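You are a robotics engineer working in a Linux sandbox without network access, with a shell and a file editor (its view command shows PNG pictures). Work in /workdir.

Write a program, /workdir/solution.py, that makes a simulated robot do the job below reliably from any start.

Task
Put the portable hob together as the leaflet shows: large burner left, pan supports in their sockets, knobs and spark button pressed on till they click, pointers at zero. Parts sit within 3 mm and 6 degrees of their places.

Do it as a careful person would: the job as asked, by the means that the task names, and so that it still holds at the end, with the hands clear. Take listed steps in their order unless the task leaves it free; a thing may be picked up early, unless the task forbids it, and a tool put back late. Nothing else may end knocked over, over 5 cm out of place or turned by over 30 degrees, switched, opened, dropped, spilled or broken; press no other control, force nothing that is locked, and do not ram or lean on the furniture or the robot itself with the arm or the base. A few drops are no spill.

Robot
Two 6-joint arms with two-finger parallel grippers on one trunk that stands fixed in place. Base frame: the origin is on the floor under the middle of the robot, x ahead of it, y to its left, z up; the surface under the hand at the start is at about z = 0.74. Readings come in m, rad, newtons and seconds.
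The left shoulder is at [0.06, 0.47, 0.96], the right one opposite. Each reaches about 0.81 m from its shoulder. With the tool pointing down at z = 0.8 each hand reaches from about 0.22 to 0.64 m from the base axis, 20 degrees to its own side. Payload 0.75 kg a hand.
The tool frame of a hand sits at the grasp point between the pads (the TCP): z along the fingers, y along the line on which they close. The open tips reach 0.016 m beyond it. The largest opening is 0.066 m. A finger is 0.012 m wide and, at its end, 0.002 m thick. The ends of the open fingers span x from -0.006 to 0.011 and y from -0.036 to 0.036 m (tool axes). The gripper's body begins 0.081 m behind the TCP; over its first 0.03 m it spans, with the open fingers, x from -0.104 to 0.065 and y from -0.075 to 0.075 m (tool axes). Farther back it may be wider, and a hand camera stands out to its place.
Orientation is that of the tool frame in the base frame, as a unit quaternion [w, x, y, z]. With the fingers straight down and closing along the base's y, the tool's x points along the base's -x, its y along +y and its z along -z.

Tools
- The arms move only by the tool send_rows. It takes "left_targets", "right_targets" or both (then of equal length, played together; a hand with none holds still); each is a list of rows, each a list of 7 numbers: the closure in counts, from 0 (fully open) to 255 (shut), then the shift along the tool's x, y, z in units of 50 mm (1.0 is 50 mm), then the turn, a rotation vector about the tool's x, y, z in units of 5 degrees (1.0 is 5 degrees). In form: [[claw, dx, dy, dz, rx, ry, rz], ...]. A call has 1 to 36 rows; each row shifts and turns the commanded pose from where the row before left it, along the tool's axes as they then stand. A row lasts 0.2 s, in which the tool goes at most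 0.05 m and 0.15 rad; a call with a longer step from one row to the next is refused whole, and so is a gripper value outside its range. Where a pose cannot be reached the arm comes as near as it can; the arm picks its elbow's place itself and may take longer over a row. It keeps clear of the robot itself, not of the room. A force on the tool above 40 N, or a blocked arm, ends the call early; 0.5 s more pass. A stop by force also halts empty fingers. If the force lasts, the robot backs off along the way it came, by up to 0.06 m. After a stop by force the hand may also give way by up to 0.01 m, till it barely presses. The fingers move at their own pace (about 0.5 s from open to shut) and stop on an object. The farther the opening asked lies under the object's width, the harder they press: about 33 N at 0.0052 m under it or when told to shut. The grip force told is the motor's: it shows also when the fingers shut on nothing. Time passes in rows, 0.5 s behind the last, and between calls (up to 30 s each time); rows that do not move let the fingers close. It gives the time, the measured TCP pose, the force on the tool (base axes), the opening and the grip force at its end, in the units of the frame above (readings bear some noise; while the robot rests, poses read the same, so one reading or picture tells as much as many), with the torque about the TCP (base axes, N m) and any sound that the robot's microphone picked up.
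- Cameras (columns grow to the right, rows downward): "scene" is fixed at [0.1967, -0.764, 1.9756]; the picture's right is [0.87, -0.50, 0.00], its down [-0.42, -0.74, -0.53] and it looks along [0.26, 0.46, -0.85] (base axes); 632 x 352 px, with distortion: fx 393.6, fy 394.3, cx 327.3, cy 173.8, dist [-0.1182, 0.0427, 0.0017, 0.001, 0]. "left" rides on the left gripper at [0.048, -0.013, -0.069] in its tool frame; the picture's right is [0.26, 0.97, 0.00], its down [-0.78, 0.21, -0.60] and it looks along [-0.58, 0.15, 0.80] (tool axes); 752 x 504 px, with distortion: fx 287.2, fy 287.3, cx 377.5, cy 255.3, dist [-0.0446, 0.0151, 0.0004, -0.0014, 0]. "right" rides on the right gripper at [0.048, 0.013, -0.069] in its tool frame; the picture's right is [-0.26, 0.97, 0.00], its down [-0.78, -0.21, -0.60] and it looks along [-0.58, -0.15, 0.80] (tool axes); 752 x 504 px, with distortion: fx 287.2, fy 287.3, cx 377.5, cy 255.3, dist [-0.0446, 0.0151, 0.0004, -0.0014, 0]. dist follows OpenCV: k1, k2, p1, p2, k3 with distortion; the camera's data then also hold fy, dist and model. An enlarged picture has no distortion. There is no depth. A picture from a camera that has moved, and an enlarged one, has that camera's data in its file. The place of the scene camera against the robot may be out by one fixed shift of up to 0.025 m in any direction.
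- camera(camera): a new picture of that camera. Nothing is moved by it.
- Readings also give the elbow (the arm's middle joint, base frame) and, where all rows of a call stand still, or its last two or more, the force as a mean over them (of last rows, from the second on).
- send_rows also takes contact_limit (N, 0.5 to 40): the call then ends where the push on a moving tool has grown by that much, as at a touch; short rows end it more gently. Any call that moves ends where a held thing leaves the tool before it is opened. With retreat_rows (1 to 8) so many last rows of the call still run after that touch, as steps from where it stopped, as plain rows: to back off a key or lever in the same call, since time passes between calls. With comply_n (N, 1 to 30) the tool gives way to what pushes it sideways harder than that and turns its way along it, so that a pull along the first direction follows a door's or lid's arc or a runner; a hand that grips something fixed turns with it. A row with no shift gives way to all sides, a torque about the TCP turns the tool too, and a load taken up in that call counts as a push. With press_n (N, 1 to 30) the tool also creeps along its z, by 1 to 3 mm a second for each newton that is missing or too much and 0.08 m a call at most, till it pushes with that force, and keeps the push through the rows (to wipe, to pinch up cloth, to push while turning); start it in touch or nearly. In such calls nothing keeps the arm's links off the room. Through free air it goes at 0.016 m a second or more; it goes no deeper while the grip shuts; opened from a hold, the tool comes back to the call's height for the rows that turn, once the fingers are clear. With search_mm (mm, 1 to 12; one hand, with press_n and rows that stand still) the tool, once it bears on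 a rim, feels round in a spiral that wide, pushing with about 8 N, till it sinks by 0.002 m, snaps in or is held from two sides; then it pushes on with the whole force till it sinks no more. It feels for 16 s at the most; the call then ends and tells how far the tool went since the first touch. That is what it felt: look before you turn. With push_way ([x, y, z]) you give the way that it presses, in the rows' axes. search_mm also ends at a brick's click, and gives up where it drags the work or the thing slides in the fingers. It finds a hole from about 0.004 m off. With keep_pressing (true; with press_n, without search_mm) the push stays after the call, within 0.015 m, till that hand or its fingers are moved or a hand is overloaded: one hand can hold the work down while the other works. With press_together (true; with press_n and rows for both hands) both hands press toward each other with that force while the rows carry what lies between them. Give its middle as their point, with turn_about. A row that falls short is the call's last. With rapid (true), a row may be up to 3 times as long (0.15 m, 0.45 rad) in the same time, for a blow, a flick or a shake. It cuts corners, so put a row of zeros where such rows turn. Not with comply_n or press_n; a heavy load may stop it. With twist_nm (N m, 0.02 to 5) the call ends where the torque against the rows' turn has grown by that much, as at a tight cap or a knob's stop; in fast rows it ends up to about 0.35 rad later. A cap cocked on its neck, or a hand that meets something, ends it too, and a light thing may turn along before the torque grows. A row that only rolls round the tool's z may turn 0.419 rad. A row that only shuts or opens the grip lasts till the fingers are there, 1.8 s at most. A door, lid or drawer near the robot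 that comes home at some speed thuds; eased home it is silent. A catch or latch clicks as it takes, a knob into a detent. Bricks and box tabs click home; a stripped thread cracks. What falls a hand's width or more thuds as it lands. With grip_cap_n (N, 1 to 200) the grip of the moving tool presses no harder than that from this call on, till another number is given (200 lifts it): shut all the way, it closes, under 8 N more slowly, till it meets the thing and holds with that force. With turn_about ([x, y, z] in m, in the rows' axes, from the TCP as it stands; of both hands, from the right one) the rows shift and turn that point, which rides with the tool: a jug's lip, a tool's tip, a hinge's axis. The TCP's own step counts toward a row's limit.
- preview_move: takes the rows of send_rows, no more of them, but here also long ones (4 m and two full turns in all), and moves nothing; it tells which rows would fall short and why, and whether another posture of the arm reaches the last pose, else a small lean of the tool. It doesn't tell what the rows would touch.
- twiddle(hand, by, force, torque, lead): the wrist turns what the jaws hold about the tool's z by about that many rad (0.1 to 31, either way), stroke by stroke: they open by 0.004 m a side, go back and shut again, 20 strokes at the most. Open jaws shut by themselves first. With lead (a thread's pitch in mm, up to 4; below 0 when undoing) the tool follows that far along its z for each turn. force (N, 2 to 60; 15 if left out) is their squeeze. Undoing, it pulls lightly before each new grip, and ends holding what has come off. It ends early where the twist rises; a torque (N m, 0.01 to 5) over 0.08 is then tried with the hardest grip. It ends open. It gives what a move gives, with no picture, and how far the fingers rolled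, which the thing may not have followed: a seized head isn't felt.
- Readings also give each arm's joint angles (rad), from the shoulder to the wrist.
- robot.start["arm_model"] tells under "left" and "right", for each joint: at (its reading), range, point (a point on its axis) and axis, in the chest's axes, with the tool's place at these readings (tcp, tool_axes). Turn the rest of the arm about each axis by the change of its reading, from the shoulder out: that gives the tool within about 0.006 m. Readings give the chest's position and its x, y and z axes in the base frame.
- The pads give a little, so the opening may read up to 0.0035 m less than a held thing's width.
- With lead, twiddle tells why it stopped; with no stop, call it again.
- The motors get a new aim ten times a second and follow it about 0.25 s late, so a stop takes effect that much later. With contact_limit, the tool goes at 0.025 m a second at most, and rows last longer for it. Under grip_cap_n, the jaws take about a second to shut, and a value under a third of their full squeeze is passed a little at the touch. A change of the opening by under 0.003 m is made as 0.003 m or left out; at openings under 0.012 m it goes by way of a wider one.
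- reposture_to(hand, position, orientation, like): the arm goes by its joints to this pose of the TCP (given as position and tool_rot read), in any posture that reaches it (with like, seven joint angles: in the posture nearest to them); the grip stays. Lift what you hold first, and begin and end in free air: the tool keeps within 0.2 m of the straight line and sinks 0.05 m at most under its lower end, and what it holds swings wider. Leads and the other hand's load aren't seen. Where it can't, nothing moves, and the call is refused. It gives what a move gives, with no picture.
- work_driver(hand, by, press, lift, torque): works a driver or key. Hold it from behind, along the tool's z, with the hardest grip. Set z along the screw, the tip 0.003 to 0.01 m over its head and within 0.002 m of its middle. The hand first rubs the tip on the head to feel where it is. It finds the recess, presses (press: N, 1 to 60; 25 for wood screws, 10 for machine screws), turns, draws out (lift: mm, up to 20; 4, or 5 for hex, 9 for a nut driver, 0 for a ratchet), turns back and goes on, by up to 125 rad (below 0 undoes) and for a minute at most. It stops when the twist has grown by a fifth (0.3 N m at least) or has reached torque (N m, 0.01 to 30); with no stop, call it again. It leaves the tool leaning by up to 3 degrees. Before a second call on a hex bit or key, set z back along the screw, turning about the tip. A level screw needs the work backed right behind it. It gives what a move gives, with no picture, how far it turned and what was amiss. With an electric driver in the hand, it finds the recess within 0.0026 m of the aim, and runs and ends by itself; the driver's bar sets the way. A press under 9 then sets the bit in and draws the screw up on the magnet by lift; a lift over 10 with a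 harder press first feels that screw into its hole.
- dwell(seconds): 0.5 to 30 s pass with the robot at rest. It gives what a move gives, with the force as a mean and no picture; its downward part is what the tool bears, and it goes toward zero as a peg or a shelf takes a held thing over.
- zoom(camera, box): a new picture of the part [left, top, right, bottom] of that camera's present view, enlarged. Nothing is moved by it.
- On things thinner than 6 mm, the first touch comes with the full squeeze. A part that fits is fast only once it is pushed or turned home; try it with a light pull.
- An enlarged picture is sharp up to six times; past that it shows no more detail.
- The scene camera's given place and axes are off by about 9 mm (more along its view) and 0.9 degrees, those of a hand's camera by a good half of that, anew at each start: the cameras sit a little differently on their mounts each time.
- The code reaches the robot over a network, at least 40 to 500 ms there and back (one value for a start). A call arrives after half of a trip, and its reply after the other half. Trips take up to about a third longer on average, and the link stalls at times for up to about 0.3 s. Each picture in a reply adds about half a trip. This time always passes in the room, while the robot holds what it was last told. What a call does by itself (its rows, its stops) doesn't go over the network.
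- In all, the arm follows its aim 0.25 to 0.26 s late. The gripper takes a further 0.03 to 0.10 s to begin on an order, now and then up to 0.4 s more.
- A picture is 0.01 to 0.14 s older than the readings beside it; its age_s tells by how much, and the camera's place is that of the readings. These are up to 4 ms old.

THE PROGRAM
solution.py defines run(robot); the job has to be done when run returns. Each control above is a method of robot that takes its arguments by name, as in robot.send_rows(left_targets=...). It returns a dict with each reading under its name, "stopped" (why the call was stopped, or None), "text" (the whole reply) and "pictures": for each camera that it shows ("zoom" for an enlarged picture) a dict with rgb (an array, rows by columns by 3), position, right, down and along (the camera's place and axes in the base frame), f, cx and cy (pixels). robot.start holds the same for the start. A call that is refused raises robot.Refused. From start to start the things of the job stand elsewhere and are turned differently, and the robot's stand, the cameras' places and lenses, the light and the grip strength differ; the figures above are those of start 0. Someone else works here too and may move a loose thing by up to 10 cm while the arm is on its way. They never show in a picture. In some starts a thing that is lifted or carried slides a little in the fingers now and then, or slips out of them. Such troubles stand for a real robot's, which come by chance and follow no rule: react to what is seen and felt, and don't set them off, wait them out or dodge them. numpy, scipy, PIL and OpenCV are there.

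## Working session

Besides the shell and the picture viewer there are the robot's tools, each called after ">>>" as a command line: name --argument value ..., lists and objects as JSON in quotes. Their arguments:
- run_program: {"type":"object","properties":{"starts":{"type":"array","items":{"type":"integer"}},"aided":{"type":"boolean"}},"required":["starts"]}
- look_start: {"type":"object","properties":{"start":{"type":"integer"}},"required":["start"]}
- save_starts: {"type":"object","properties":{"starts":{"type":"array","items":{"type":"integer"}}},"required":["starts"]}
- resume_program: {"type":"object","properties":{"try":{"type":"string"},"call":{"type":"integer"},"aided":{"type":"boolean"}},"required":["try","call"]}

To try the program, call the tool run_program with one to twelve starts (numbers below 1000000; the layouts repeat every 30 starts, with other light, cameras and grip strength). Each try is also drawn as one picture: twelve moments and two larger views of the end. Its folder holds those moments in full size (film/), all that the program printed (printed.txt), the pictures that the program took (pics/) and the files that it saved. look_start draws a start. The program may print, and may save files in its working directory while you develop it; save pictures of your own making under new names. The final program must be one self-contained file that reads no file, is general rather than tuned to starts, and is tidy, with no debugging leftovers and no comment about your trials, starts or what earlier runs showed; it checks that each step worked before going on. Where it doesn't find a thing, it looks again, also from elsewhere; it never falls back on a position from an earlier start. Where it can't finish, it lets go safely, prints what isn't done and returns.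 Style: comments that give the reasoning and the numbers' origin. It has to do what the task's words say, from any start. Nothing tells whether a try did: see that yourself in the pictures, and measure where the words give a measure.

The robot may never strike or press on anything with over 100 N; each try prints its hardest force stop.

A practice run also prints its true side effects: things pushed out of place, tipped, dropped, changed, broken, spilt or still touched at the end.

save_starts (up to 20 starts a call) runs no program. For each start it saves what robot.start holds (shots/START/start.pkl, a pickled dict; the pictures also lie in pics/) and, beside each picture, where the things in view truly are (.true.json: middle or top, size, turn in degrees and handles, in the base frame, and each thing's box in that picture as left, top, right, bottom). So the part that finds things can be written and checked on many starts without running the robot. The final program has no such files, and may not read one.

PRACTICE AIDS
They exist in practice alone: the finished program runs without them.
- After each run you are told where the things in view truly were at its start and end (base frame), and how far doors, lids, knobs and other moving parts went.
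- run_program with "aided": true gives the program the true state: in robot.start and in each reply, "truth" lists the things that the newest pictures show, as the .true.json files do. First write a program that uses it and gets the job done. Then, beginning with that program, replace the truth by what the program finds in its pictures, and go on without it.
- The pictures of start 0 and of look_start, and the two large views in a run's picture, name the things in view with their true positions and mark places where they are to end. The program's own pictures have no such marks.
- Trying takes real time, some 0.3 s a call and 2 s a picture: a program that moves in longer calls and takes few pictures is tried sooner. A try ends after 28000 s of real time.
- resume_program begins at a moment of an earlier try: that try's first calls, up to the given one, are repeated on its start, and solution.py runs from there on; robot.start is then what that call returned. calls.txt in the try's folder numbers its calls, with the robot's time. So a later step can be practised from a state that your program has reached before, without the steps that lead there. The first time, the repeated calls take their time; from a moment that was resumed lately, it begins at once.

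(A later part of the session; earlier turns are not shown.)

```bash
cd /workdir && cat src/b_view.py src/c_hob.py src/d_hand.py
```

```text
# ---------------------------------------------------------------- outlines and pictures
# An outline is an array with one row per edge point: place (3), tangent (3), contrast (1).
# Contrast +1: as the camera sees it, the picture is darker to the left of the tangent (inside a
# loop that runs anticlockwise); -1: lighter there; 0: either.

def circle(radius, z, contrast=0, count=48, centre=(0, 0)):
    X = ring_points(radius, z, count)
    return np.c_[X + [*centre, 0], np.cross(UP, X) / radius, np.full(count, contrast)]


def line(a, b, contrast=0, count=4, inset=0.2):
    a, b = np.array(a, float), np.array(b, float)
    s = np.linspace(inset, 1 - inset, count)[:, None]
    return np.c_[a + s * (b - a), np.tile(unit(b - a), (count, 1)), np.full(count, contrast)]


def polygon(corners, z, contrast, count=4):
    ends = [[x, y, z] for x, y in corners]
    return np.vstack([line(a, b, contrast, count) for a, b in zip(ends, ends[1:] + ends[:1])])


def facing(rim, eye, taper=0.0):
    """Which points of a level circle on a cylinder or a cone are on the side that faces the eye."""
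    return np.sum((np.cross(rim[:, 3:6], UP) + taper * UP) * (eye - rim[:, :3]), axis=1) > 0


def drum(radius, bottom, top, eye, contrast=0, count=48, centre=(0, 0)):
    """The silhouette of an upright cylinder: the near half of its foot, the far half of its top."""
    rim = circle(radius, top, contrast, count, centre)
    rim[facing(rim, eye), 2] = bottom
    return rim


def moved(T, outline):
    return np.c_[apply(T, outline[:, :3]), outline[:, 3:6] @ T[:3, :3].T, outline[:, 6]]


def prism(radius, bottom, top):
    """A cylinder as a convex solid: rows (n, d) with n . x <= d inside."""
    sides = np.c_[ring_points(1, 0, 16), np.full(16, radius)]
    return np.vstack([sides, [0, 0, 1, top], [0, 0, -1, -bottom]])


def hidden_by(solid, eye, X):
    """Which points the convex solid hides from the eye."""
    rate = (X - eye) @ solid[:, :3].T
    meet = (solid[:, 3] - solid[:, :3] @ eye) / np.where(np.abs(rate) < 1e-9, 1e-9, rate)
    enter = np.where(rate <= -1e-9, meet, 0).max(-1)
    leave = np.where(rate > -1e-9, meet, 1).min(-1)
    return np.maximum(enter, 0) < np.minimum(leave, 1)


def slope_of(rgb, blur):
    """The gradient of the colour that changes most, scaled to length 1 at clear edges and 0 in the grain."""
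    smooth = cv2.GaussianBlur(rgb, (0, 0), blur)
    g = np.stack([cv2.Sobel(smooth, cv2.CV_32F, 1, 0), cv2.Sobel(smooth, cv2.CV_32F, 0, 1)], -1)
    best = np.argmax(np.sum(g * g, axis=-1), axis=-1)
    step = np.take_along_axis(g, best[..., None, None], axis=2)[:, :, 0] * (blur * 2.5 / 8)    # in grey levels
    return np.float32(step / (norm(step) + 15)[..., None])


class View:
    """An undistorted picture, the pose of its camera and the things that block its sight."""

    def __init__(self, picture, camera, blinds=()):
        self.rgb = picture['rgb'].astype(np.float32)
        self.f = picture['f']
        self.centre = np.array([picture['cx'], picture['cy']]) - 0.5   # pixel 0 has its middle at 0.5
        self.camera, self.eye = camera, camera[:3, 3]
        self.blinds = list(blinds)                                     # pairs of a pose and hides(eye, points)
        self.slopes = {}

    def behind(self, blinds):
        """The same view with more things in the way."""
        view = copy.copy(self)
        view.blinds = self.blinds + blinds
        return view

    def project(self, X):
        c = (X - self.eye) @ self.camera[:3, :3]
        return c[..., :2] / np.maximum(c[..., 2:], 1e-3) * self.f + self.centre

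    def rays(self, pixels):
        return np.c_[(pixels - self.centre) / self.f, np.ones(len(pixels))] @ self.camera[:3, :3].T

    def on_level(self, pixels, z):
        rays = self.rays(pixels)
        return self.eye + rays * ((z - self.eye[2]) / np.minimum(rays[:, 2:], -1e-3))

    def scale(self, X):
        """Pixels per mm at a place."""
        return self.f / max((X - self.eye) @ self.camera[:3, 2], 1.0)

    def sees(self, X):
        u = self.project(X)
        seen = np.all((u > 3) & (u < np.array(self.rgb.shape[1::-1]) - 4), axis=-1)
        for T, hides in self.blinds:
            back = inv(T)
            seen &= ~hides(apply(back, self.eye), apply(back, X))
        return seen

    def sample(self, pixels, image=None):
        image = self.rgb if image is None else image
        flat = np.clip(pixels, -9, 9999).reshape(-1, pixels.shape[-2], 2).astype(np.float32)
        found = cv2.remap(image, flat, None, cv2.INTER_LINEAR, borderMode=cv2.BORDER_REPLICATE)
        return found.reshape(pixels.shape[:-1] + image.shape[2:])

    def colours(self, X):
        """The colours at those of the points that are in sight."""
        X = X[self.sees(X)]
        return self.sample(self.project(X)) if len(X) else np.zeros((0, 3))

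    def normals(self, outline):
        """Where an outline lies in the picture, and the direction to the right of each tangent."""
        u = self.project(outline[:, :3])
        t = unit(self.project(outline[:, :3] + 0.01 * outline[:, 3:6]) - u)
        return u, np.c_[-t[:, 1], t[:, 0]]

    def reduced(self, factor):
        """The same view, blurred and shrunk by a factor below 1."""
        if factor >= 1:
            return self
        rgb = cv2.GaussianBlur(self.rgb, (0, 0), 1 / factor)
        rgb = cv2.warpAffine(rgb, np.diag([factor, factor, 0])[:2], tuple(int(n * factor) for n in rgb.shape[1::-1]))
        cx, cy = self.centre * factor + 0.5
        return View({'rgb': rgb, 'f': self.f * factor, 'cx': cx, 'cy': cy}, self.camera, self.blinds)

    def slope(self, blur):
        blur = max(round(blur * 2) / 2, 1.0)
        if blur not in self.slopes:
            self.slopes[blur] = slope_of(self.rgb, blur)
        return self.slopes[blur]

    def match(self, outline, motions, blur):
        """How well the outline lies on edges of the picture (0 to 1) after each of the motions."""
        _, normal = self.normals(outline)
        g = self.sample(self.project(apply(motions, outline[:, :3])), self.slope(blur))
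        along = np.sum(g * normal, axis=-1)
        across = np.abs(g[..., 0] * normal[:, 1] - g[..., 1] * normal[:, 0])
        return np.mean(np.where(outline[:, 6] == 0, np.abs(along), along * outline[:, 6]) - across, axis=1)

    def edges(self, outline, reach):
        """The strongest edge within reach (pixels) across each point: pixel, normal, and whether it is clear."""
        u, normal = self.normals(outline)
        steps = np.arange(-np.ceil(reach) - 3, np.ceil(reach) + 3.1, 0.5)
        along = np.c_[normal[:, 1], -normal[:, 0]]
        path = u[:, None] + normal[:, None] * steps[:, None]
        profile = sum(self.sample(path + k * along[:, None]) for k in (-1, 0, 1)) / 3
        g = ndimage.gaussian_filter1d(profile, 1.8, axis=1, order=1, mode='nearest') * 2
        contrast = outline[:, 6:]
        g = np.where(contrast == 0, np.sqrt(np.mean(g * g, axis=2)), g.mean(axis=2) * contrast)
        peak = (g[:, 6:-6] >= g[:, 5:-7]) & (g[:, 6:-6] >= g[:, 7:-5])
        k = 6 + np.argmax(g[:, 6:-6] * peak / (1 + (steps[6:-6] / reach) ** 2), axis=1)
        before, top, after = (g[np.arange(len(u)), k + d] for d in (-1, 0, 1))
        offset = steps[k] + 0.25 * (before - after) / np.minimum(before - 2 * top + after, -1e-6)
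        clear = (top > 1.5) & (top >= before) & (top >= after)
        return u + normal * offset[:, None], normal, clear


class Fit:
    """The pose of a model that lays its outline on the edges of a picture.

    model(eye) gives the outline in the model's frame. The start pose is trusted as far as sigma says
    (three turns and three shifts in the axes of the frame `about`, by default the model's own), and
    up to twice as far is searched. `support` is the share of the outline in sight that lies on edges.
    """

    EDGE_NOISE = 0.6   # pixels; neighbouring points share their errors, so more than their scatter

    def __init__(self, view, model, start, sigma, about=None, search=True):
        self.view, self.model = view, model
        self.frame = first = start if about is None else about
        self.in_frame = inv(first) @ start
        self.support, self.count, self.information = 0.0, 0, np.zeros((6, 6))
        if search:
            self._search(2 * np.array(sigma, float))
        for reach in (5, 3, 2, 2):
            self._refine(first, np.array(sigma, float), reach)

    @property
    def pose(self):
        return self.frame @ self.in_frame

    def outline(self):
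        outline = moved(self.pose, self.model(apply(inv(self.pose), self.view.eye)))
        return outline[self.view.sees(outline[:, :3])]

    def _rates(self, own, normal):
        """How far points of the frame move across their edges, in pixels, with each turn and shift."""
        to_camera = inv(self.view.camera) @ self.frame
        c = apply(to_camera, own)
        push = np.c_[normal, -np.sum(normal * c[:, :2], axis=1) / c[:, 2]] * (self.view.f / c[:, 2:]) @ to_camera[:3, :3]
        return np.c_[np.cross(own, push), push]

    def _search(self, span):
        """Coarse to fine: each round tries a grid of up to 2500 poses, evenly spaced in the picture."""
        for _ in range(6):
            outline = self.outline()
            outline = outline[::1 + len(outline) // 160]
            if len(outline) < 12:
                return
            rates = self._rates(apply(inv(self.frame), outline[:, :3]), self.view.normals(outline)[1])
            pixels = span * np.sqrt(np.mean(rates ** 2, axis=0))
            step = 1.5
            while np.prod(2 * np.round(pixels / step) + 1) > 2500:
                step *= 1.1
            counts = np.round(pixels / step).astype(int)
            frames = self.frame @ pose_of(grid(*[np.arange(-n, n + 1) * s / max(n, 1) for s, n in zip(span, counts)]))
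            self.frame = frames[np.argmax(self.view.match(outline, frames @ inv(self.frame), 0.7 * step))]
            if step < 2:
                return
            span = span * np.minimum(1, 1.2 * step / np.maximum(pixels, 1e-9))

    def _refine(self, first, sigma, reach):
        view, outline = self.view, self.outline()
        if len(outline) < 12:
            self.support, self.count = 0.0, 0
            return
        pixel, normal, clear = view.edges(outline, reach)
        own = apply(inv(self.frame), outline[:, :3])
        for _ in range(3):
            miss = np.sum((view.project(apply(self.frame, own)) - pixel) * normal, axis=1)
            J = self._rates(own, normal)
            weight = clear / (1 + (miss / (0.4 * reach)) ** 2) ** 2 / self.EDGE_NOISE ** 2
            self.information = J.T @ (J * weight[:, None])
            gradient = J.T @ (weight * miss) + vector_of(inv(first) @ self.frame) / sigma ** 2
            self.frame = self.frame @ pose_of(-np.linalg.solve(self.information + np.diag(sigma ** -2), gradient))
        self.count = int(np.sum(clear & (np.abs(miss) < 1.0)))
        self.support = self.count / len(outline)


# ---------------------------------------------------------------- the hob
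# Its frame lies on its top, midway between the burners, x to the back and y to the left.
# All sizes of the hob and its parts were measured in enlarged pictures.

TABLE = 740.0            # height of the work surface, from the robot's description
BOARD = TABLE + 8        # the boards that the parts lie on
HOB_TOP = TABLE + 57
LEFT, RIGHT = 90.0, -90.0          # y of the burners and of their knobs
SOCKET = 48.1                      # the sockets lie this far from a burner in x and in y
SPINDLE_X = -120.0
SOCKETS = [(x, y + dy) for y in (LEFT, RIGHT) for x in (SOCKET, -SOCKET) for dy in (SOCKET, -SOCKET)]
HOB_MIDDLE, HOB_HALF = np.array([-23, 0, -30]), np.array([129, 185, 30])           # its body
HOB_COLUMNS = np.array([(0, y, 19, 16) for y in (LEFT, RIGHT)] + [(x, y, 7, 6.5) for x, y in SOCKETS]
                       + [(SPINDLE_X, y, 3, 12) for y in (LEFT, 0, RIGHT)])         # x, y, radius, height
LEAFLET_X = 135.0                  # the foot of the leaflet is at least this far back
DARK_SPOTS = np.array(SOCKETS + [(-89.7, y) for y in (LEFT, RIGHT)])             # sockets and printed zeros
RED_SPOTS = np.array([(x, y + dy) for y in (LEFT, RIGHT) for x, dy in ((-117.2, 27.15), (-143, 0))])


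def on_table(hob):
    """The hob's pose with the height and the level that the table gives it."""
    return shift(hob[0, 3], hob[1, 3], HOB_TOP) @ turn(2, yaw_of(hob))


def over_hob(X):
    """Which points, given in the hob's frame, lie over its top."""
    return np.all(np.abs(X - HOB_MIDDLE)[..., :2] < HOB_HALF[:2], axis=-1)


def hob_hides(eye, X):
    """Which points the hob's body and the burners' bosses hide from the eye."""
    body = np.c_[np.vstack([np.eye(3), -np.eye(3)]), np.r_[HOB_HALF + HOB_MIDDLE - [0, 0, 5], HOB_HALF - HOB_MIDDLE]]
    bosses = [hidden_by(prism(21, 0, 17), eye - [0, y, 0], X - [0, y, 0]) for y in (LEFT, RIGHT)]
    return np.any([hidden_by(body, eye, X), *bosses], axis=0)


def hob_marks():
    """The printed zero and the two red flames round each spindle."""
    a = np.arange(20) * np.pi / 10
    rounded = np.c_[np.cos(a), np.sin(a)]
    rounded = np.sign(rounded) * np.abs(rounded) ** (2 / 2.6) * [6.25, 4.13]     # a superellipse
    marks = []
    for y in (LEFT, RIGHT):
        marks.append(polygon(rounded + [-89.7, y + 0.4], 0, 1, 1))
        for dy, tip, widest, end, half in ((27.15, -107.9, -119.9, -123.7, 4.4), (0.05, -137.2, -144.4, -147.1, 2.23)):
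            marks.append(polygon([(tip, y + dy), (widest, y + dy + half), (end, y + dy), (widest, y + dy - half)], 0, 1))
    return np.vstack(marks)


HOB_MARKS = hob_marks()


def hob_outline(eye):
    bosses = [circle(17.5, 15.8, 0, 32, (0, y)) for y in (LEFT, RIGHT)]
    return np.vstack([HOB_MARKS] + bosses + [drum(6.95, 0, 6.45, eye, 1, 32, centre) for centre in SOCKETS])


def spots_on_white(view):
    """The pixels of small dark and of small red spots on a white ground."""
    grey = view.rgb.mean(axis=2)
    ground = cv2.morphologyEx(cv2.GaussianBlur(grey, (0, 0), 1), cv2.MORPH_CLOSE, np.ones((61, 61)))
    red, green = view.rgb[..., 0], view.rgb[..., 1]
    is_red = (red - green > 0.25 * ground) & (red > 1.5 * green)
    kinds = []
    for mask in ((grey < 0.55 * ground) & ~is_red, is_red):
        _, _, stats, middles = cv2.connectedComponentsWithStats(ndimage.binary_fill_holes(mask).astype(np.uint8))
        spots = []
        for (_, _, width, height, area), middle in zip(stats[1:], middles[1:]):
            if 10 <= area <= 4000 and area > 0.3 * width * height:
                round_it = middle + ring_points(0.5 * max(width, height) + 4, 0, 16)[:, :2]
                colour = np.median(view.sample(round_it), axis=0)
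                if colour.min() > max(0.75 * colour.max(), 70):
                    spots.append(middle)
        kinds.append(np.array(spots).reshape(-1, 2))
    return kinds


def find_hob(view):
    """The hob's pose from its pattern of spots, wherever it stands and with a camera some degrees off."""
    dark, red = spots_on_white(view)
    pixels = np.vstack([dark, red])
    if len(pixels) < 6:
        return None
    seen = view.on_level(pixels, HOB_TOP)[:, :2] @ [1, 1j]
    model = np.vstack([DARK_SPOTS, RED_SPOTS]) @ [1, 1j]
    other_kind = (np.arange(len(model)) < len(DARK_SPOTS))[:, None] != (np.arange(len(seen)) < len(dark))
    # Two pairs of spots fix a turn, a shift and a scale; the other spots vote.
    m, s = np.nonzero(~other_kind)
    i, j = np.triu_indices(len(m), 1)
    apart = np.abs(model[m[j]] - model[m[i]]) > 80
    i, j = i[apart], j[apart]
    factor = (seen[s[j]] - seen[s[i]]) / (model[m[j]] - model[m[i]])
    likely = (np.abs(np.abs(factor) - 1) < 0.25) & (factor.real > 0)       # the knobs face the robot
    if not likely.any():
        return None
    factor, origin = factor[likely], (seen[s[i]] - factor * model[m[i]])[likely]
    misses = np.abs((origin[:, None] + factor[:, None] * model)[..., None] - seen) + 1e3 * other_kind
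    best = np.argmax(np.maximum(0, 1 - (misses.min(axis=2) / 14) ** 2).sum(axis=1))
    hit = misses[best].min(axis=1) < 14
    if hit.sum() < 6:
        return None
    spots = np.c_[model.real, model.imag, 3.0 * (np.arange(len(model)) < len(SOCKETS))][hit]
    pixels = pixels[misses[best].argmin(axis=1)][hit]
    start = shift(origin[best].real, origin[best].imag, HOB_TOP) @ turn(2, np.angle(factor[best]))
    sigma = np.array([0.1, 0.1, 0.3, 50, 50, 30])

    def errors(x):
        return np.r_[(view.project(apply(start @ pose_of(x), spots)) - pixels).ravel(), x / sigma]

    rough = start @ pose_of(least_squares(errors, np.zeros(6), loss='soft_l1', x_scale=sigma).x)
    fit = Fit(view, hob_outline, rough, sigma, search=False)
    return fit if fit.support > 0.5 and fit.count > 80 else None


# ---------------------------------------------------------------- the hand
# The grip frame has the tool's axes; its origin is midway between the very ends of the fingers.

def claw_for(opening):
    return float(np.clip(255 * (1 - opening / FULL_OPENING), 0, 255))


def finger_outline(opening):
    """The edges near both fingertips that the hand's camera sees against the ground."""
    lines = []
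    for side in (1, -1):
        front, back = np.array([4.95, side * opening / 2, 0]), np.array([-4.95, side * opening / 2, 0])
        outer = front + [0, side * 2.1, 0]
        chain = [(outer + 24 * np.array([0.203, side * 0.437, -1]), outer), (front, back),
                 (back, back + 30 * np.array([-0.358, side * 0.1, -1]))]
        lines += [line(a, b, side, 16, 0.12) for a, b in chain]
    return np.vstack(lines)


def finger_solids(opening, margin=1.2):
    """Each finger as a wedge, with the block at its root."""
    solids = []
    for side in (1, -1):
        wedge = np.array([[0, 0, 1, 0], [0, -1, -0.1, 0], [0, 1, 0.437, 2.1], [-1, 0, 0.358, 4.95],
                          [1, 0, 0.37, 4.95], [1, 0.47, 0.41, 5.95]])
        root = np.array([[0, 0, 1, -50], [0, -1, -0.1, 0], [0, 1, 0, 45], [-1, 0, 0, 35], [1, 0, 0.2, 13]])
        for planes in (wedge, root):
            planes = np.vstack([planes, [0, 0, -1, 62.0]])          # cut off before the camera
            planes[:, 3] += planes[:, 1] * opening / 2 + margin * norm(planes[:, :3])
            solids.append(planes * [1, side, 1, 1])
    return solids


def in_sight(cameras, X):
    """Which points a camera sees well: from above, and beyond the open fingers or between them."""
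    c = apply(inv(cameras), X)
    across, down = np.abs(c[..., 0] / c[..., 2]), c[..., 1] / c[..., 2]
    free = np.where(down < -0.36, (across < 1.1) & (down > -0.76), (across < 0.2) & (down < 0.6))
    return free & (c[..., 2] > 0) & (cameras[:, None, 2, 3] - X[:, 2] > 0.75 * norm(c))
```

```bash
cd /workdir && cat src/c_parts.py harness.py mock.py x4.py xall.py build.py
```

```text
# ---------------------------------------------------------------- the parts
# A part's frame lies in the middle of its underside, with z up.

def brightness(colours):
    return float(np.median(colours.max(axis=1))) if len(colours) else np.nan


def tint(colours):
    """The median colour over its strongest channel."""
    colour = np.median(colours, axis=0) + 4 if len(colours) else np.full(3, np.nan)
    return colour / colour.max()


def bar_outline(middle, tangent, width, height, eye):
    """Both silhouette edges of a dark level bar of rectangular section."""
    side = np.cross(tangent, UP)
    right = np.cross(tangent, eye - middle)
    corner = side * np.sign(np.sum(right * side, axis=1))[:, None] * width / 2 + UP * np.sign(right[:, 2:]) * height / 2
    return np.vstack([np.c_[middle + s * corner, tangent, np.full(len(middle), s)] for s in (1, -1)])


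class Kind:
    """A sort of part. The defaults are those of a round one that is pinched across its diameter."""

    symmetry = 0          # 0: round; n: the same after 1/n of a turn
    sharpest = 3.0        # pixels per mm beyond which detail only disturbs the outline
    clicks = False        # whether it is pressed home
    entry = 5.0           # how far above its seat it meets what guides it
    approach = -UP        # the way the fingers come in; None: along their own length

    def __init__(self, radius, height, grip_height):
        self.radius, self.height, self.grip_height = radius, height, grip_height
        self.key = radius, height                 # the circle (radius, z) by which it is first spotted
        self.width = 2 * radius                   # between the fingers when it is held
        self.opening = min(self.width + 14, FULL_OPENING)
        self.columns = np.array([[0, 0, radius, height]])

    def hides(self, eye, X):
        return hidden_by(prism(self.radius + 1, 0, self.height + 0.5), eye, X)

    def grips(self):
        """Grip poses and their costs: a leaning hand reaches farther, and with its camera on top it sees best."""
        lean, roll = grid(np.arange(10, 49, 3) * DEG, [0, np.pi]).T
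        poses = shift(0, 0, self.grip_height) @ leaning(0, lean, roll)
        return poses, np.where(roll > 0, np.abs(lean - 0.4), 1 + 8 * lean)

    def hull(self):
        return np.vstack([ring_points(self.radius, self.height / 2, 12), ring_points(self.radius / 2, 0, 6)])


class Liner(Kind):
    entry, approach = 16.0, None

    def __init__(self):
        super().__init__(57.5, 14.0, 7.5)
        self.key, self.width, self.opening = (56.6, 14.0), 2.0, 10.0

    def outline(self, eye):
        floor = circle(44.7, 2, 0, 64)
        rise = (eye[2] - 2) / np.maximum(np.sum(np.cross(floor[:, 3:6], UP) * (eye - floor[:, :3]), axis=1), 1e-3)
        return np.vstack([circle(57.5, 14, 0, 80), floor[rise > 1.2], circle(19.6, 2, 0, 40)])

    def hides(self, eye, X):
        on_floor = eye + (X - eye) * np.minimum((eye[2] - 2) / (eye[2] - X[:, 2:]), 1)
        return super().hides(eye, X) & (norm(on_floor[:, :2]) > 19) & (X[:, 2] < norm(X[:, :2]).clip(47) - 43)

    def plausible(self, view, T):
        return tint(view.colours(apply(T, ring_points(33, 2, 24)))).min() > 0.7

    def grips(self):
        """Too wide for the hand, it is taken by its wall, which slopes at 47 degrees, 8 mm down from the rim."""
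        return shift(-51.1, 0, self.grip_height) @ leaning(0, 43.3 * DEG, np.array([1, -1]) * np.pi / 2), np.zeros(2)

    def hull(self):
        return np.vstack([ring_points(57.5, 12, 24), ring_points(45, 0, 24), ring_points(25, 0, 8)])


class Head(Kind):
    entry = 16.0

    def __init__(self, radius):
        super().__init__(radius, 33.0, 26.5)

    def outline(self, eye):
        return np.vstack([circle(self.radius, 33, 0, 64), circle(self.radius - 3, 33, 0, 48), circle(7.9, 26.4, 1, 32)])

    def plausible(self, view, T):
        floor = view.colours(apply(T, ring_points(12, 27, 12)))
        return tint(floor).min() > 0.7 and brightness(view.colours(apply(T, ring_points(3, 27, 6)))) < 0.75 * brightness(floor)


class Ring(Kind):
    sharpest = 1.3        # blurs away the teeth, which are 1.7 mm deep

    def __init__(self, radius, bore):
        super().__init__(radius, 16.0, 9.0)
        self.bore, self.key = bore, (radius - 0.8, 16.0)

    def outline(self, eye):
        foot = circle(self.bore + 1, 0, 0, 48)
        foot = foot[norm(foot[:, :2] + (eye[:2] - foot[:, :2]) * 16 / eye[2]) < self.bore - 0.5]       # seen through the bore
        return np.vstack([circle(self.radius - 0.7, 15.5, 0, 72), circle(self.bore + 0.7, 15.5, 0, 48), foot])

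    def plausible(self, view, T):
        red, green, blue = tint(view.colours(apply(T, ring_points((self.radius + self.bore) / 2, 16, 24))))
        return red > 0.95 and green > 0.5 and blue < 0.85 * green


class Cap(Kind):
    def __init__(self, radius):
        super().__init__(radius, 13.0, 7.5)
        self.key = radius, 9.5

    def outline(self, eye):
        return drum(self.radius, 5.3, 10.8, eye, 0, 96)

    def plausible(self, view, T):
        """Dark, grey and smooth: other round things have edges inside."""
        X = apply(T, np.vstack([ring_points(self.radius * k, 12, 16) for k in (0.15, 0.3, 0.45, 0.6, 0.75)]))
        top, round_it = view.colours(X), view.colours(apply(T, ring_points(self.radius + 10, 0, 24)))
        if not (tint(top).min() > 0.7 and brightness(top) < 0.85 * brightness(round_it)):
            return False
        return np.mean(norm(view.sample(view.project(X[view.sees(X)]), view.slope(1)))) < 0.43


class Support(Kind):
    """Four legs on a circle of 68 mm, a hoop round them, and a prong inward from the top of each."""

    symmetry, entry = 4, 6.5

    def __init__(self):
        super().__init__(71.0, 61.0, 52.0)
        self.key, self.width, self.opening = (68.0, 22.5), 4.7, 18.0
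        prongs = np.vstack([ring_points(r, 61, 4) for r in np.linspace(39, 68, 5)])
        self.columns = np.insert(np.vstack([prongs, ring_points(68, 26, 48)]), 2, 4.0, axis=1)

    def hides(self, eye, X):
        return np.zeros(len(X), bool)          # its bars are thin

    def outline(self, eye):
        hoop = circle(67.9, 22.5, 0, 72)
        hoop = hoop[np.abs(hoop[:, :2]).min(axis=1) > 8]
        bars = [bar_outline(hoop[:, :3], hoop[:, 3:6], 6, 6, eye)]
        for out in ring_points(1, 0, 4):
            prong = line(36 * out + 57.5 * UP, 65 * out + 57.5 * UP, 0, 8, 0.1)
            bars.append(bar_outline(prong[:, :3], prong[:, 3:6], 4.7, 7, eye))
            leg = np.vstack([line(68 * out + a * UP, 68 * out + b * UP, 0, 5, 0.1) for a, b in ((1, 18), (28, 53))])
            right = 2.9 * unit(np.cross(UP, eye - 68 * out))
            if eye[2] < 5 * norm((eye - 68 * out)[:2]):
                bars += [leg + [*(s * right), 0, 0, 0, s] for s in (1, -1)]
        return np.vstack(bars)

    def plausible(self, view, T):
        hoop, inside = (brightness(view.colours(apply(T, ring_points(r, 22.5, 36)))) for r in (68, 57))
        return hoop < 0.85 * inside

    def grips(self):
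        """By a prong, near its inner end, where the weight has the least lever."""
        lean, roll = grid(np.arange(0, 31, 5) * DEG, [0, np.pi]).T
        return shift(-44, 0, self.grip_height) @ leaning(0, lean, roll), np.abs(lean - 0.3) + 0.5 * (roll == 0)

    def hull(self):
        return np.vstack([ring_points(68, 0, 4), ring_points(70, 19.5, 24), ring_points(36, 54, 4)])


class Knob(Kind):
    """A round foot with a bar on top; the white pointer lies along x."""

    symmetry, clicks, entry = 1, True, 12.0

    def __init__(self):
        super().__init__(18.0, 27.4, 17.5)
        self.key, self.width, self.opening = (17.0, 6.5), 11.0, 25.0

    def outline(self, eye):
        foot, shoulder = circle(17.9, 0, 1, 72), circle(16.2, 12.7, 1, 72)
        foot = np.where(facing(foot, eye, 0.13)[:, None], foot, shoulder)
        bar = np.array([[1, 0, 0, 17], [-1, 0, 0, 17], [0, 1, 0, 6.5], [0, -1, 0, 6.5], [0, 0, 1, 28], [0, 0, -1, -13]])
        pointer = polygon([(2, -1.63), (13.7, -1.63), (13.7, 1.63), (2, 1.63)], 27.4, -1, 6)
        return np.vstack([foot[~hidden_by(bar, eye, foot[:, :3])], pointer])

    def plausible(self, view, T):
        foot, round_it = (brightness(view.colours(apply(T, ring_points(r, z, 16)))) for r, z in ((11, 14.7), (28, 0)))
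        pointer = view.colours(apply(T, ring_points(9, 27.4, 36)))
        return foot < 0.55 * round_it and pointer.max(initial=0) > 2.5 * foot

    def grips(self):
        """By the bar, which squares it to the hand, with the fingertips just over the foot."""
        lean, roll = grid(np.arange(-30, 31, 5) * DEG, [0, np.pi]).T
        return shift(0, 0, self.grip_height + 5 * np.abs(np.sin(lean))) @ leaning(0, lean, roll), 2 * np.abs(lean)


class Button(Kind):
    clicks, entry = True, 12.0

    def __init__(self):
        super().__init__(9.0, 18.0, 9.0)
        self.key = 9.0, 10.0

    def outline(self, eye):
        return np.vstack([drum(9, 0, 16.2, eye, 0, 48), circle(7.05, 18.2, 0, 24)])

    def plausible(self, view, T):
        red, green, blue = tint(view.colours(apply(T, ring_points(3, 14, 8))))
        return red > 0.95 and max(green, blue) < 0.55

    def grips(self):
        lean, roll = grid(np.arange(0, 41, 5) * DEG, [0, np.pi]).T
        return shift(0, 0, self.grip_height) @ leaning(0, lean, roll), lean + 0.5 * (roll == 0)


def locate(view, kind, start, aside, depth=3.0, tilt=0.008):
    """Fit a part that stands about upright; aside, depth and tilt say how well its pose is known."""
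    view = view.reduced(kind.sharpest / view.scale(start[:3, 3]))
    return Fit(view, kind.outline, start, [tilt, tilt, 0.05 if kind.symmetry else 1e-4, aside, aside, depth])


def locate_held(view, kind, start, grip):
    """Fit a part in the fingers, where it turns most easily about the line on which they close."""
    view = view.reduced(kind.sharpest / view.scale(start[:3, 3]))
    return Fit(view, kind.outline, start, [0.05, 0.06, 0.04, 1.5, 1.0, 1.5], about=grip)


def headings(view, kind, T):
    """The pose turned so that a knob's pointer or a support's prongs lie on those in the picture."""
    if not kind.symmetry:
        return T
    mark = np.array([[6, 0, 27.4], [9, 0, 27.4], [12, 0, 27.4]] if kind.symmetry == 1 else
                    np.vstack([ring_points(r, 60, 4) for r in range(40, 68, 4)]), float)
    turned = T @ turn(2, np.arange(0, 2 * np.pi / kind.symmetry, 1.5 * DEG))
    light = view.sample(view.project(apply(turned, mark))).max(axis=-1).mean(axis=-1)
    light = ndimage.gaussian_filter1d(light, 2, mode='wrap')
    return turned[np.argmax(light) if kind.symmetry == 1 else np.argmin(light)]


def spot(view, kind, level):
    """All parts of a kind that stand upright at that level: circles of the right size, then checked closely."""
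    radius, height = kind.key
    cell, half = 1.5, 280                # the picture is laid flat on the circle's level, 840 mm square
    steps = cell * np.arange(-half, half)
    plane = grid(view.eye[0] + steps, view.eye[1] + steps, [level + height])
    pixels = view.project(plane).reshape(2 * half, 2 * half, 2)
    inside = np.all((pixels > 0) & (pixels < view.rgb.shape[1::-1]), axis=-1)
    gy, gx = np.moveaxis(slope_of(view.sample(pixels), 1.5) * inside[..., None], -1, 0)
    doubled = (gx + 1j * gy) ** 2 / (np.hypot(gx, gy) + 1e-6)     # doubling the angle drops the edge's sign
    reach = np.arange(-int(radius / cell) - 4, int(radius / cell) + 5) * cell
    offset = reach[:, None] + 1j * reach
    bands = (radius - 3.5, radius + 3.5) if kind.symmetry == 4 else (radius,)
    kernel = sum(np.exp(-((np.abs(offset) - band) / 1.5) ** 2) for band in bands)
    kernel = kernel / kernel.sum() * np.exp(2j * np.angle(offset))
    score = sum(cv2.filter2D(np.float32(part(doubled)), -1, np.float32(part(kernel))) for part in (np.real, np.imag))
    peaks = np.flatnonzero((score > 0.22) & (score == ndimage.maximum_filter(score, int(radius / cell) | 1)))
    fits = []
    for peak in peaks[np.argsort(-score.ravel()[peaks])][:12]:
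        T = shift(plane[peak] - height * UP)
        if kind.plausible(view, T):
            fit = locate(view, kind, headings(view, kind, T), 2.5)
            fit = locate(view, kind, headings(view, kind, fit.pose), 1.5) if kind.symmetry else fit
            whole = len(kind.outline(apply(inv(fit.pose), view.eye)))
            sound = fit.support > 0.65 and fit.count > 0.45 * whole and abs(fit.pose[2, 3] - level) < 10
            if sound and kind.plausible(view, fit.pose):
                fits.append(fit)
    return fits


# ======== development harness (not part of the final program)
import pickle, sys, time, traceback, os
np.set_printoptions(precision=2, suppress=True, linewidth=220)
class Rec:
    def __init__(s, robot, n0=0):
        s.r=robot; s.start=robot.start; s.Refused=robot.Refused; s.log=[]; s.n=n0; s.notes=[]
    def __getattr__(s, name):
        f=getattr(s.r,name)
        def call(**kw):
            s.n+=1
            rep=f(**kw)
            slim=dict(rep); slim['pictures']={k:{a:b for a,b in p.items() if a!='rgb'} for k,p in (rep.get('pictures') or {}).items()}
            s.log.append((s.n,name,kw,slim))
            if name not in('zoom','camera'):
                extra=[l for l in rep['text'].split('\n') if l and not l.startswith(('left_','right_','chest','time')) and 'joints allow' not in l and 'stops so far' not in l and l!=rep['stopped']]
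                if extra or rep['stopped']: print('  call',s.n,name,rep['stopped'],extra)
            return rep
        return call
def note(robot,**kw): robot.notes.append(dict(n=robot.n,**kw))
def dev(main,robot,n0=0):
    out=sys.stdout; sys.stdout=open('log.txt','w',buffering=1); rec=Rec(robot,n0); t=time.process_time()
    try: main(rec)
    except BaseException as e: traceback.print_exc(file=sys.stdout); print(repr(e),file=out)
    finally:
        st={k:v for k,v in rec.start.items() if k!='pictures'}; st['pictures']={k:{a:(b if a!='rgb' else np.zeros(b.shape[:2]+(0,))) for a,b in p.items()} for k,p in (rec.start.get('pictures') or {}).items()}
        pickle.dump(dict(start=st,log=rec.log,notes=rec.notes),open('log.pkl','wb'))
        print('calls',rec.n,'cpu',round(time.process_time()-t),file=out); sys.stdout.close(); sys.stdout=out

def instrument(rec):
    """log fits and moves"""
    G=globals(); st={}
    def wrapm(cls,name,after):
        f=getattr(cls,name)
        def g(self,*a,**k):
            r=f(self,*a,**k); after(self,r,*a,**k); return r
        setattr(cls,name,g)
    def T(): return 'n%d t%.0f'%(rec.n,next((l[3]['time_s'] for l in rec.log[::-1] if 'time_s' in l[3]),0))
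    def looked(arm,v,*a,**k):
        st['v']=v; st['n']=rec.n; note(rec,kind='look',side=arm.side,camera=v.camera,grip=arm.grip,opening=arm.opening,q=arm.q,hob=st['job'].room.hob if 'job' in st else None,held=arm.held)
    wrapm(Arm,'look',looked)
    def fitted(fit,r,view,model,start,*a,**k):
        name=type(model.__self__).__name__+str(int(model.__self__.radius)) if hasattr(model,'__self__') else model.__name__
        caller=[f.name for f in traceback.extract_stack()]
        o=fit.outline()
        note(rec,kind='fit',name=name,pose=fit.pose,start=start,support=fit.support,count=fit.count,pix=st['v'].project(o[:,:3]),spot='spot' in caller)
        if 'spot' not in caller:
            d=vector_of(inv(start)@fit.pose); print(T(),'  fit',name,'sup %.2f n %d'%(fit.support,fit.count),'d',np.round(d[:3]/DEG,1),np.round(d[3:],1))
    wrapm(Fit,'__init__',fitted)
    ff=Arm.follow
    def follow(arm,path,*a,**k):
        q0=arm.q; r=ff(arm,path,*a,**k); e=arm.grip[:3,3]-arm.grip_at(path[-1])[:3,3]
        print(T(),'  mv',arm.side[0],len(path),'by',np.round(arm.grip_at(path[-1])[:3,3]-arm.grip_at(q0)[:3,3],1),'err',np.round(e,1),'dq',np.round(1e3*(arm.q-path[-1])).astype(int),'F',np.round(arm.force).astype(int),'w %.1f'%arm.opening); return r
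    Arm.follow=follow
    wrapm(Arm,'push',lambda arm,r,q,f:print(T(),' push',f,arm.grip[:3,3],arm.force))
    wrapm(Arm,'set_opening',lambda arm,r,*a,**k:print(T(),' opening',a,'%.1f'%arm.opening,arm.reply[arm.side+'_grasp_force']))
    wrapm(Job,'calibrate',lambda j,r,arm:print(T(),'CAL',arm.side,arm.errors[:10]/DEG,arm.errors[10:13],arm.errors[13:16]/DEG,arm.errors[16:],vector_of(j.room.hob)))
    wrapm(Job,'take_stock',lambda j,r,v:print(T(),'stock',[(p.name,np.round(p.pose[:3,3]).tolist(),round(yaw_of(p.pose)/DEG)) for p in j.room.parts if p.pose is not None and not p.fitted and st.get(p.name) is not p.pose and not st.update({p.name:p.pose})]))
    def routed(j,r,p):
        f=lambda G:'az%4.0f lean%3.0f %s'%(np.arctan2(G[1,2],G[0,2])/DEG,np.arccos(-G[2,2])/DEG,'top' if G[2,0]>0 else 'bot')
        print(T(),'ROUTE',p.name,r[2].side,f(p.pose@r[0]),'->',f(j.room.hob@r[3]@r[1]),r[3][:3,3])
    wrapm(Job,'route',routed)
    wrapm(Job,'see_held',lambda j,seat,arm,p,g:print(T(),' held vs seat',np.round(vector_of(inv(seat)@p.pose)*([1/DEG]*3+[1]*3),1)))
    wrapm(Job,'inspect',lambda j,r,arm,p,g:print(T(),'INSPECT',p.name,'aside %.1f above %.1f turned %.1f'%(r[0],r[1],r[2]/DEG),p.pose[:3,3]))
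    ji=Job.__init__
    def init(j,*a): ji(j,*a); st['job']=j
    Job.__init__=init
    return st
def checkpoint(job,rec):
    for a in job.arms: a.robot=None
    open('ck%d.pkl'%rec.n,'wb').write(pickle.dumps(freeze(job)))
    for a in job.arms: a.robot=rec
    print('CHECKPOINT',rec.n)
def freeze(job):
    arms=[{k:v for k,v in a.__dict__.items() if k not in('robot','reply')} for a in job.arms]
    parts=[{k:v for k,v in p.__dict__.items() if k not in('kind','seat')} for p in job.room.parts]
    return dict(arms=arms,parts=parts,hob=job.room.hob,out=[job.arms.index(a) for a in job.out])
def thaw(rec,folder,n):
    import glob
    d=glob.glob('/workdir/runs/'+folder+'*')[0]; x=pickle.load(open(d+'/ck%d.pkl'%n,'rb'))
    real=rec.start; rec.start=pickle.load(open(d+'/log.pkl','rb'))['start']; job=Job(rec); rec.n=n
    for a,v in zip(job.arms,x['arms']): a.__dict__.update(v); a.reply=real
    for p,v in zip(job.room.parts,x['parts']): p.__dict__.update(v)
    job.room.hob=x['hob']; job.out=[job.arms[i] for i in x['out']]
    return job
START=int(os.getcwd().rsplit('start',1)[1].split('_')[0]) if 'start' in os.getcwd() else -1
"""python mock.py START : runs solution.py against a fake robot with stubbed vision"""
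import sys,os,pickle,json,numpy as np,types
sys.path.insert(0,'/workdir')
from t import setup
s=int(sys.argv[1]); d=f'/tmp/mock/m_start{s}'; os.makedirs(d,exist_ok=True)
tarms,world=setup(s); start=pickle.load(open(f'/workdir/shots/{s}/start.pkl','rb'))
os.chdir(d); S=types.ModuleType('S'); exec(compile(open('/workdir/solution.py').read(),'solution.py','exec'),S.__dict__)
from lib import *
import inspect,textwrap
exec(textwrap.dedent(inspect.getsource(Arm.inverse)).replace('a + b - 6','a + b - .5').replace('def inverse','def inverse2')); Arm.inverse=inverse2
rng=np.random.default_rng(s); opts=sys.argv[2:]
class Fake:
    class Refused(Exception): pass
    def __init__(r):
        r.start=start; r.A={a.side:a for a in tarms}; r.t=0; r.hold={}; r.worst=99; r.pics=0; r.calls=0
        for a in tarms: a.cmd=a.forward(a.q); a.w=66; a.lag=np.array([0,19,12,0,2,0])/1e3
    def reply(r,stopped=None,text=''):
        o=dict(stopped=stopped,text=text,time_s=r.t,pictures={})
        for k,a in r.A.items(): o.update({k+'_joint angles':np.insert(a.signs*a.q,2,0),k+'_width':a.w/1e3,k+'_ft_force':[0,0,0],k+'_grasp_force':0})
        return o
    def go(r,a,j):
        c,short=a.inverse(a.cmd); c=c+j; old=a.q; lv=a.levers(a.q); pl=a.PLAY+a.PLAY_PER_LEVER*abs(lv); a.q=np.clip(a.q,c+a.SAG*lv-pl,c+a.SAG*lv+pl)
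        if np.abs(a.q-old).max()>0.4: print('MOCK joint jump',a.q,old)
        h=r.hold.get(a.side)
        if h:
            p,T=h; p.pose=a.grip@T
            for other in world.parts:
                seat=world.hob@other.seat
                if type(other.kind) is type(p.kind) and norm(seat[:2,3]-p.pose[:2,3])<25 and p.pose[2,3]<seat[2,3]-.3:
                    a.q=a.aim(a.grip[:3,3]+seat[:3,3]-p.pose[:3,3]); p.pose=a.grip@T
        near=min(world.parts,key=lambda p:norm(p.pose[:2,3]-a.grip[:2,3])-(44 if p.kind.radius>50 else 0))
        c=world.clearance(apply(a.grip,hand_points(a.w)),h[0] if h else near).min()
        if c<0: print('MOCK touch %.1f'%c,a.side,a.grip[:3,3].round())
    def send_rows(r,**k):
        side='left' if 'left_targets' in k else 'right'; a=r.A[side]; rows=np.array(k[side+'_targets']); r.calls+=1
        assert 1<=len(rows)<=36 and norm(rows[:,1:4]).max()<=1 and norm(rows[:,4:]).max()*5*DEG<=.15 and np.isfinite(rows).all()
        j=rng.normal(size=6)*[1,1,2,2,2,2]/1e3; r.t+=.75+.2*len(rows); text=''
        for row in rows:
            want=66*(1-row[0]/255); h=r.hold.get(side)
            if h and want>h[0].kind.width+1:
                p=h[0]; p.pose=upright(p.pose); del r.hold[side]; h=None
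            if not h and want<1 and a.w>want+1:
                for p in world.parts:
                    g=apply(inv(p.pose),a.grip[:3,3]); r0=51 if p.kind.radius==57.5 else 44 if p.kind.radius==71 else 0
                    if abs(norm(g[:2])-r0)<4 and abs(g[2]-p.kind.grip_height)<5: h=r.hold[side]=(p,inv(a.grip)@p.pose)
            a.w=h[0].kind.width-.5 if h else want
            a.cmd=a.cmd@pose_of(np.r_[row[4:]*5*DEG,row[1:4]*50]); r.go(a,j)
            if h and h[0].kind.clicks and a.cmd[2,3]<a.forward(a.q)[2,3]-8: text='sound: a click'
            if h and 'drop' in opts and h[0].pose[2,3]>830 and rng.random()<.01:
                p=h[0]; T=upright(p.pose); on=np.all(np.abs(apply(inv(world.hob),T[:3,3])-HOB_MIDDLE)[:2]<HOB_HALF[:2]); T[2,3]=HOB_TOP if on else BOARD; p.pose=T; del r.hold[side]; a.w=0
                print('MOCK drop',p.name,T[:3,3]); return r.reply('the thing left the tool')
        return r.reply(text=text)
    def reposture_to(r,hand,position,orientation,like):
        a=r.A[hand]; a.cmd=a.forward(a.signs*np.delete(like,2)); r.go(a,0); r.t+=1; return r.reply()
    def zoom(r,camera,box):
        a=r.A[camera]; f,c,size=a.lens; assert 0<=box[0]<box[2]<=size[0] and 0<=box[1]<box[3]<=size[1],box
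        r.cam=a.camera_at(a.q); k=size[0]/(box[2]-box[0]); r.t+=.4; r.pics+=1
        return dict(pictures=dict(zoom=dict(rgb=np.zeros((size[1],size[0],3),np.uint8),f=f*k,cx=(c[0]-box[0])*k,cy=(c[1]-box[1])*k)))
def same(a,b): return type(a).__name__==type(b).__name__ and a.radius==b.radius
del S.Fit.pose
def finit(f,view,model,start,sigma,about=None,search=True):
    span=[2*max(sigma[3:])] if sigma is not None else [0]
    f.view,f.model,f.pose,f.support,f.count,f.information,f.spread=view,model,start,0,0,np.eye(6)*[1e6,1e6,1e6,9,9,9],np.ones(6)*.1
    E=view.camera@inv(r.cam)
    if hasattr(model,'__self__'):
        k=model.__self__; c=[E@p.pose for p in world.parts if same(p.kind,k) and norm((E@p.pose)[:3,3]-start[:3,3])<max(span)+5]
        if not c: return
        n=k.symmetry; y=yaw_of(inv(c[0])@start); f.pose=c[0]@turn(2,y-wrap(y,2*np.pi/n) if n else y)
    elif model.__name__=='hob_outline': f.pose=E@world.hob
    o=f.outline(); f.count=len(o); f.support=1. if f.count>=12 else 0
S.Fit.__init__=finit
S.find_hob=lambda v:(lambda f:f if f.count>120 else None)(S.Fit(v,S.hob_outline,world.hob,None))
S.spot=lambda v,k,level:[S.Fit(v,k.outline,p.pose,None) for p in world.parts if same(p.kind,k) and abs(p.pose[2,3]-level)<10 and v.sees(apply(p.pose,ring_points(k.radius,k.height,16))).mean()>.8]
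for K in (S.Liner,S.Head,S.Ring,S.Cap,S.Support,S.Knob,S.Button): K.plausible=lambda *a:True
S.headings=lambda v,k,T:T
r=Fake(); S.run(r)
ok=[p.name for p in world.parts if not any(same(q.kind,p.kind) and norm((world.hob@p.seat)[:3,3]-q.pose[:3,3])<3 for q in world.parts)]
print('start',s,'time %.0f calls %d pics %d'%(r.t,r.calls,r.pics),'not seated:',ok)
def main(robot):
    instrument(robot); job=Job(robot); job.prepare(); checkpoint(job,robot)
    sets={0:[0,1,8,9],1:[3,4,6,12],2:[2,5,7],3:[12,11,10,8]}
    for i in sets[START%4]:
        part=job.room.parts[i]
        for leg in range(3):
            if part.fitted or part.pose is None: break
            try: job.move(part)
            except Setback as e:
                print('SETBACK',e); traceback.print_exc(file=sys.stdout)
                arm=job.out[0]; arm.look()
                if arm.held is not None: job.release(arm,part); break
            checkpoint(job,robot)
def run(robot): dev(main,robot)
def main(robot):
    instrument(robot); job=Job(robot); job.prepare(); checkpoint(job,robot)
    for part in job.room.parts:
        for leg in range(4):
            if part.fitted or part.pose is None: break
            job.move(part); checkpoint(job,robot)
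def run(robot): dev(main,robot)
import sys,glob
lib=''.join(open(f).read() for f in sorted(glob.glob('/workdir/src/*.py')))
open('/workdir/lib.py','w').write(lib)
if len(sys.argv)>1:
    open('/workdir/solution.py','w').write(lib if sys.argv[1]=='final' else lib.replace('def run(robot)','def run_job(robot)')+open('/workdir/harness.py').read()+open(sys.argv[1]).read())
```

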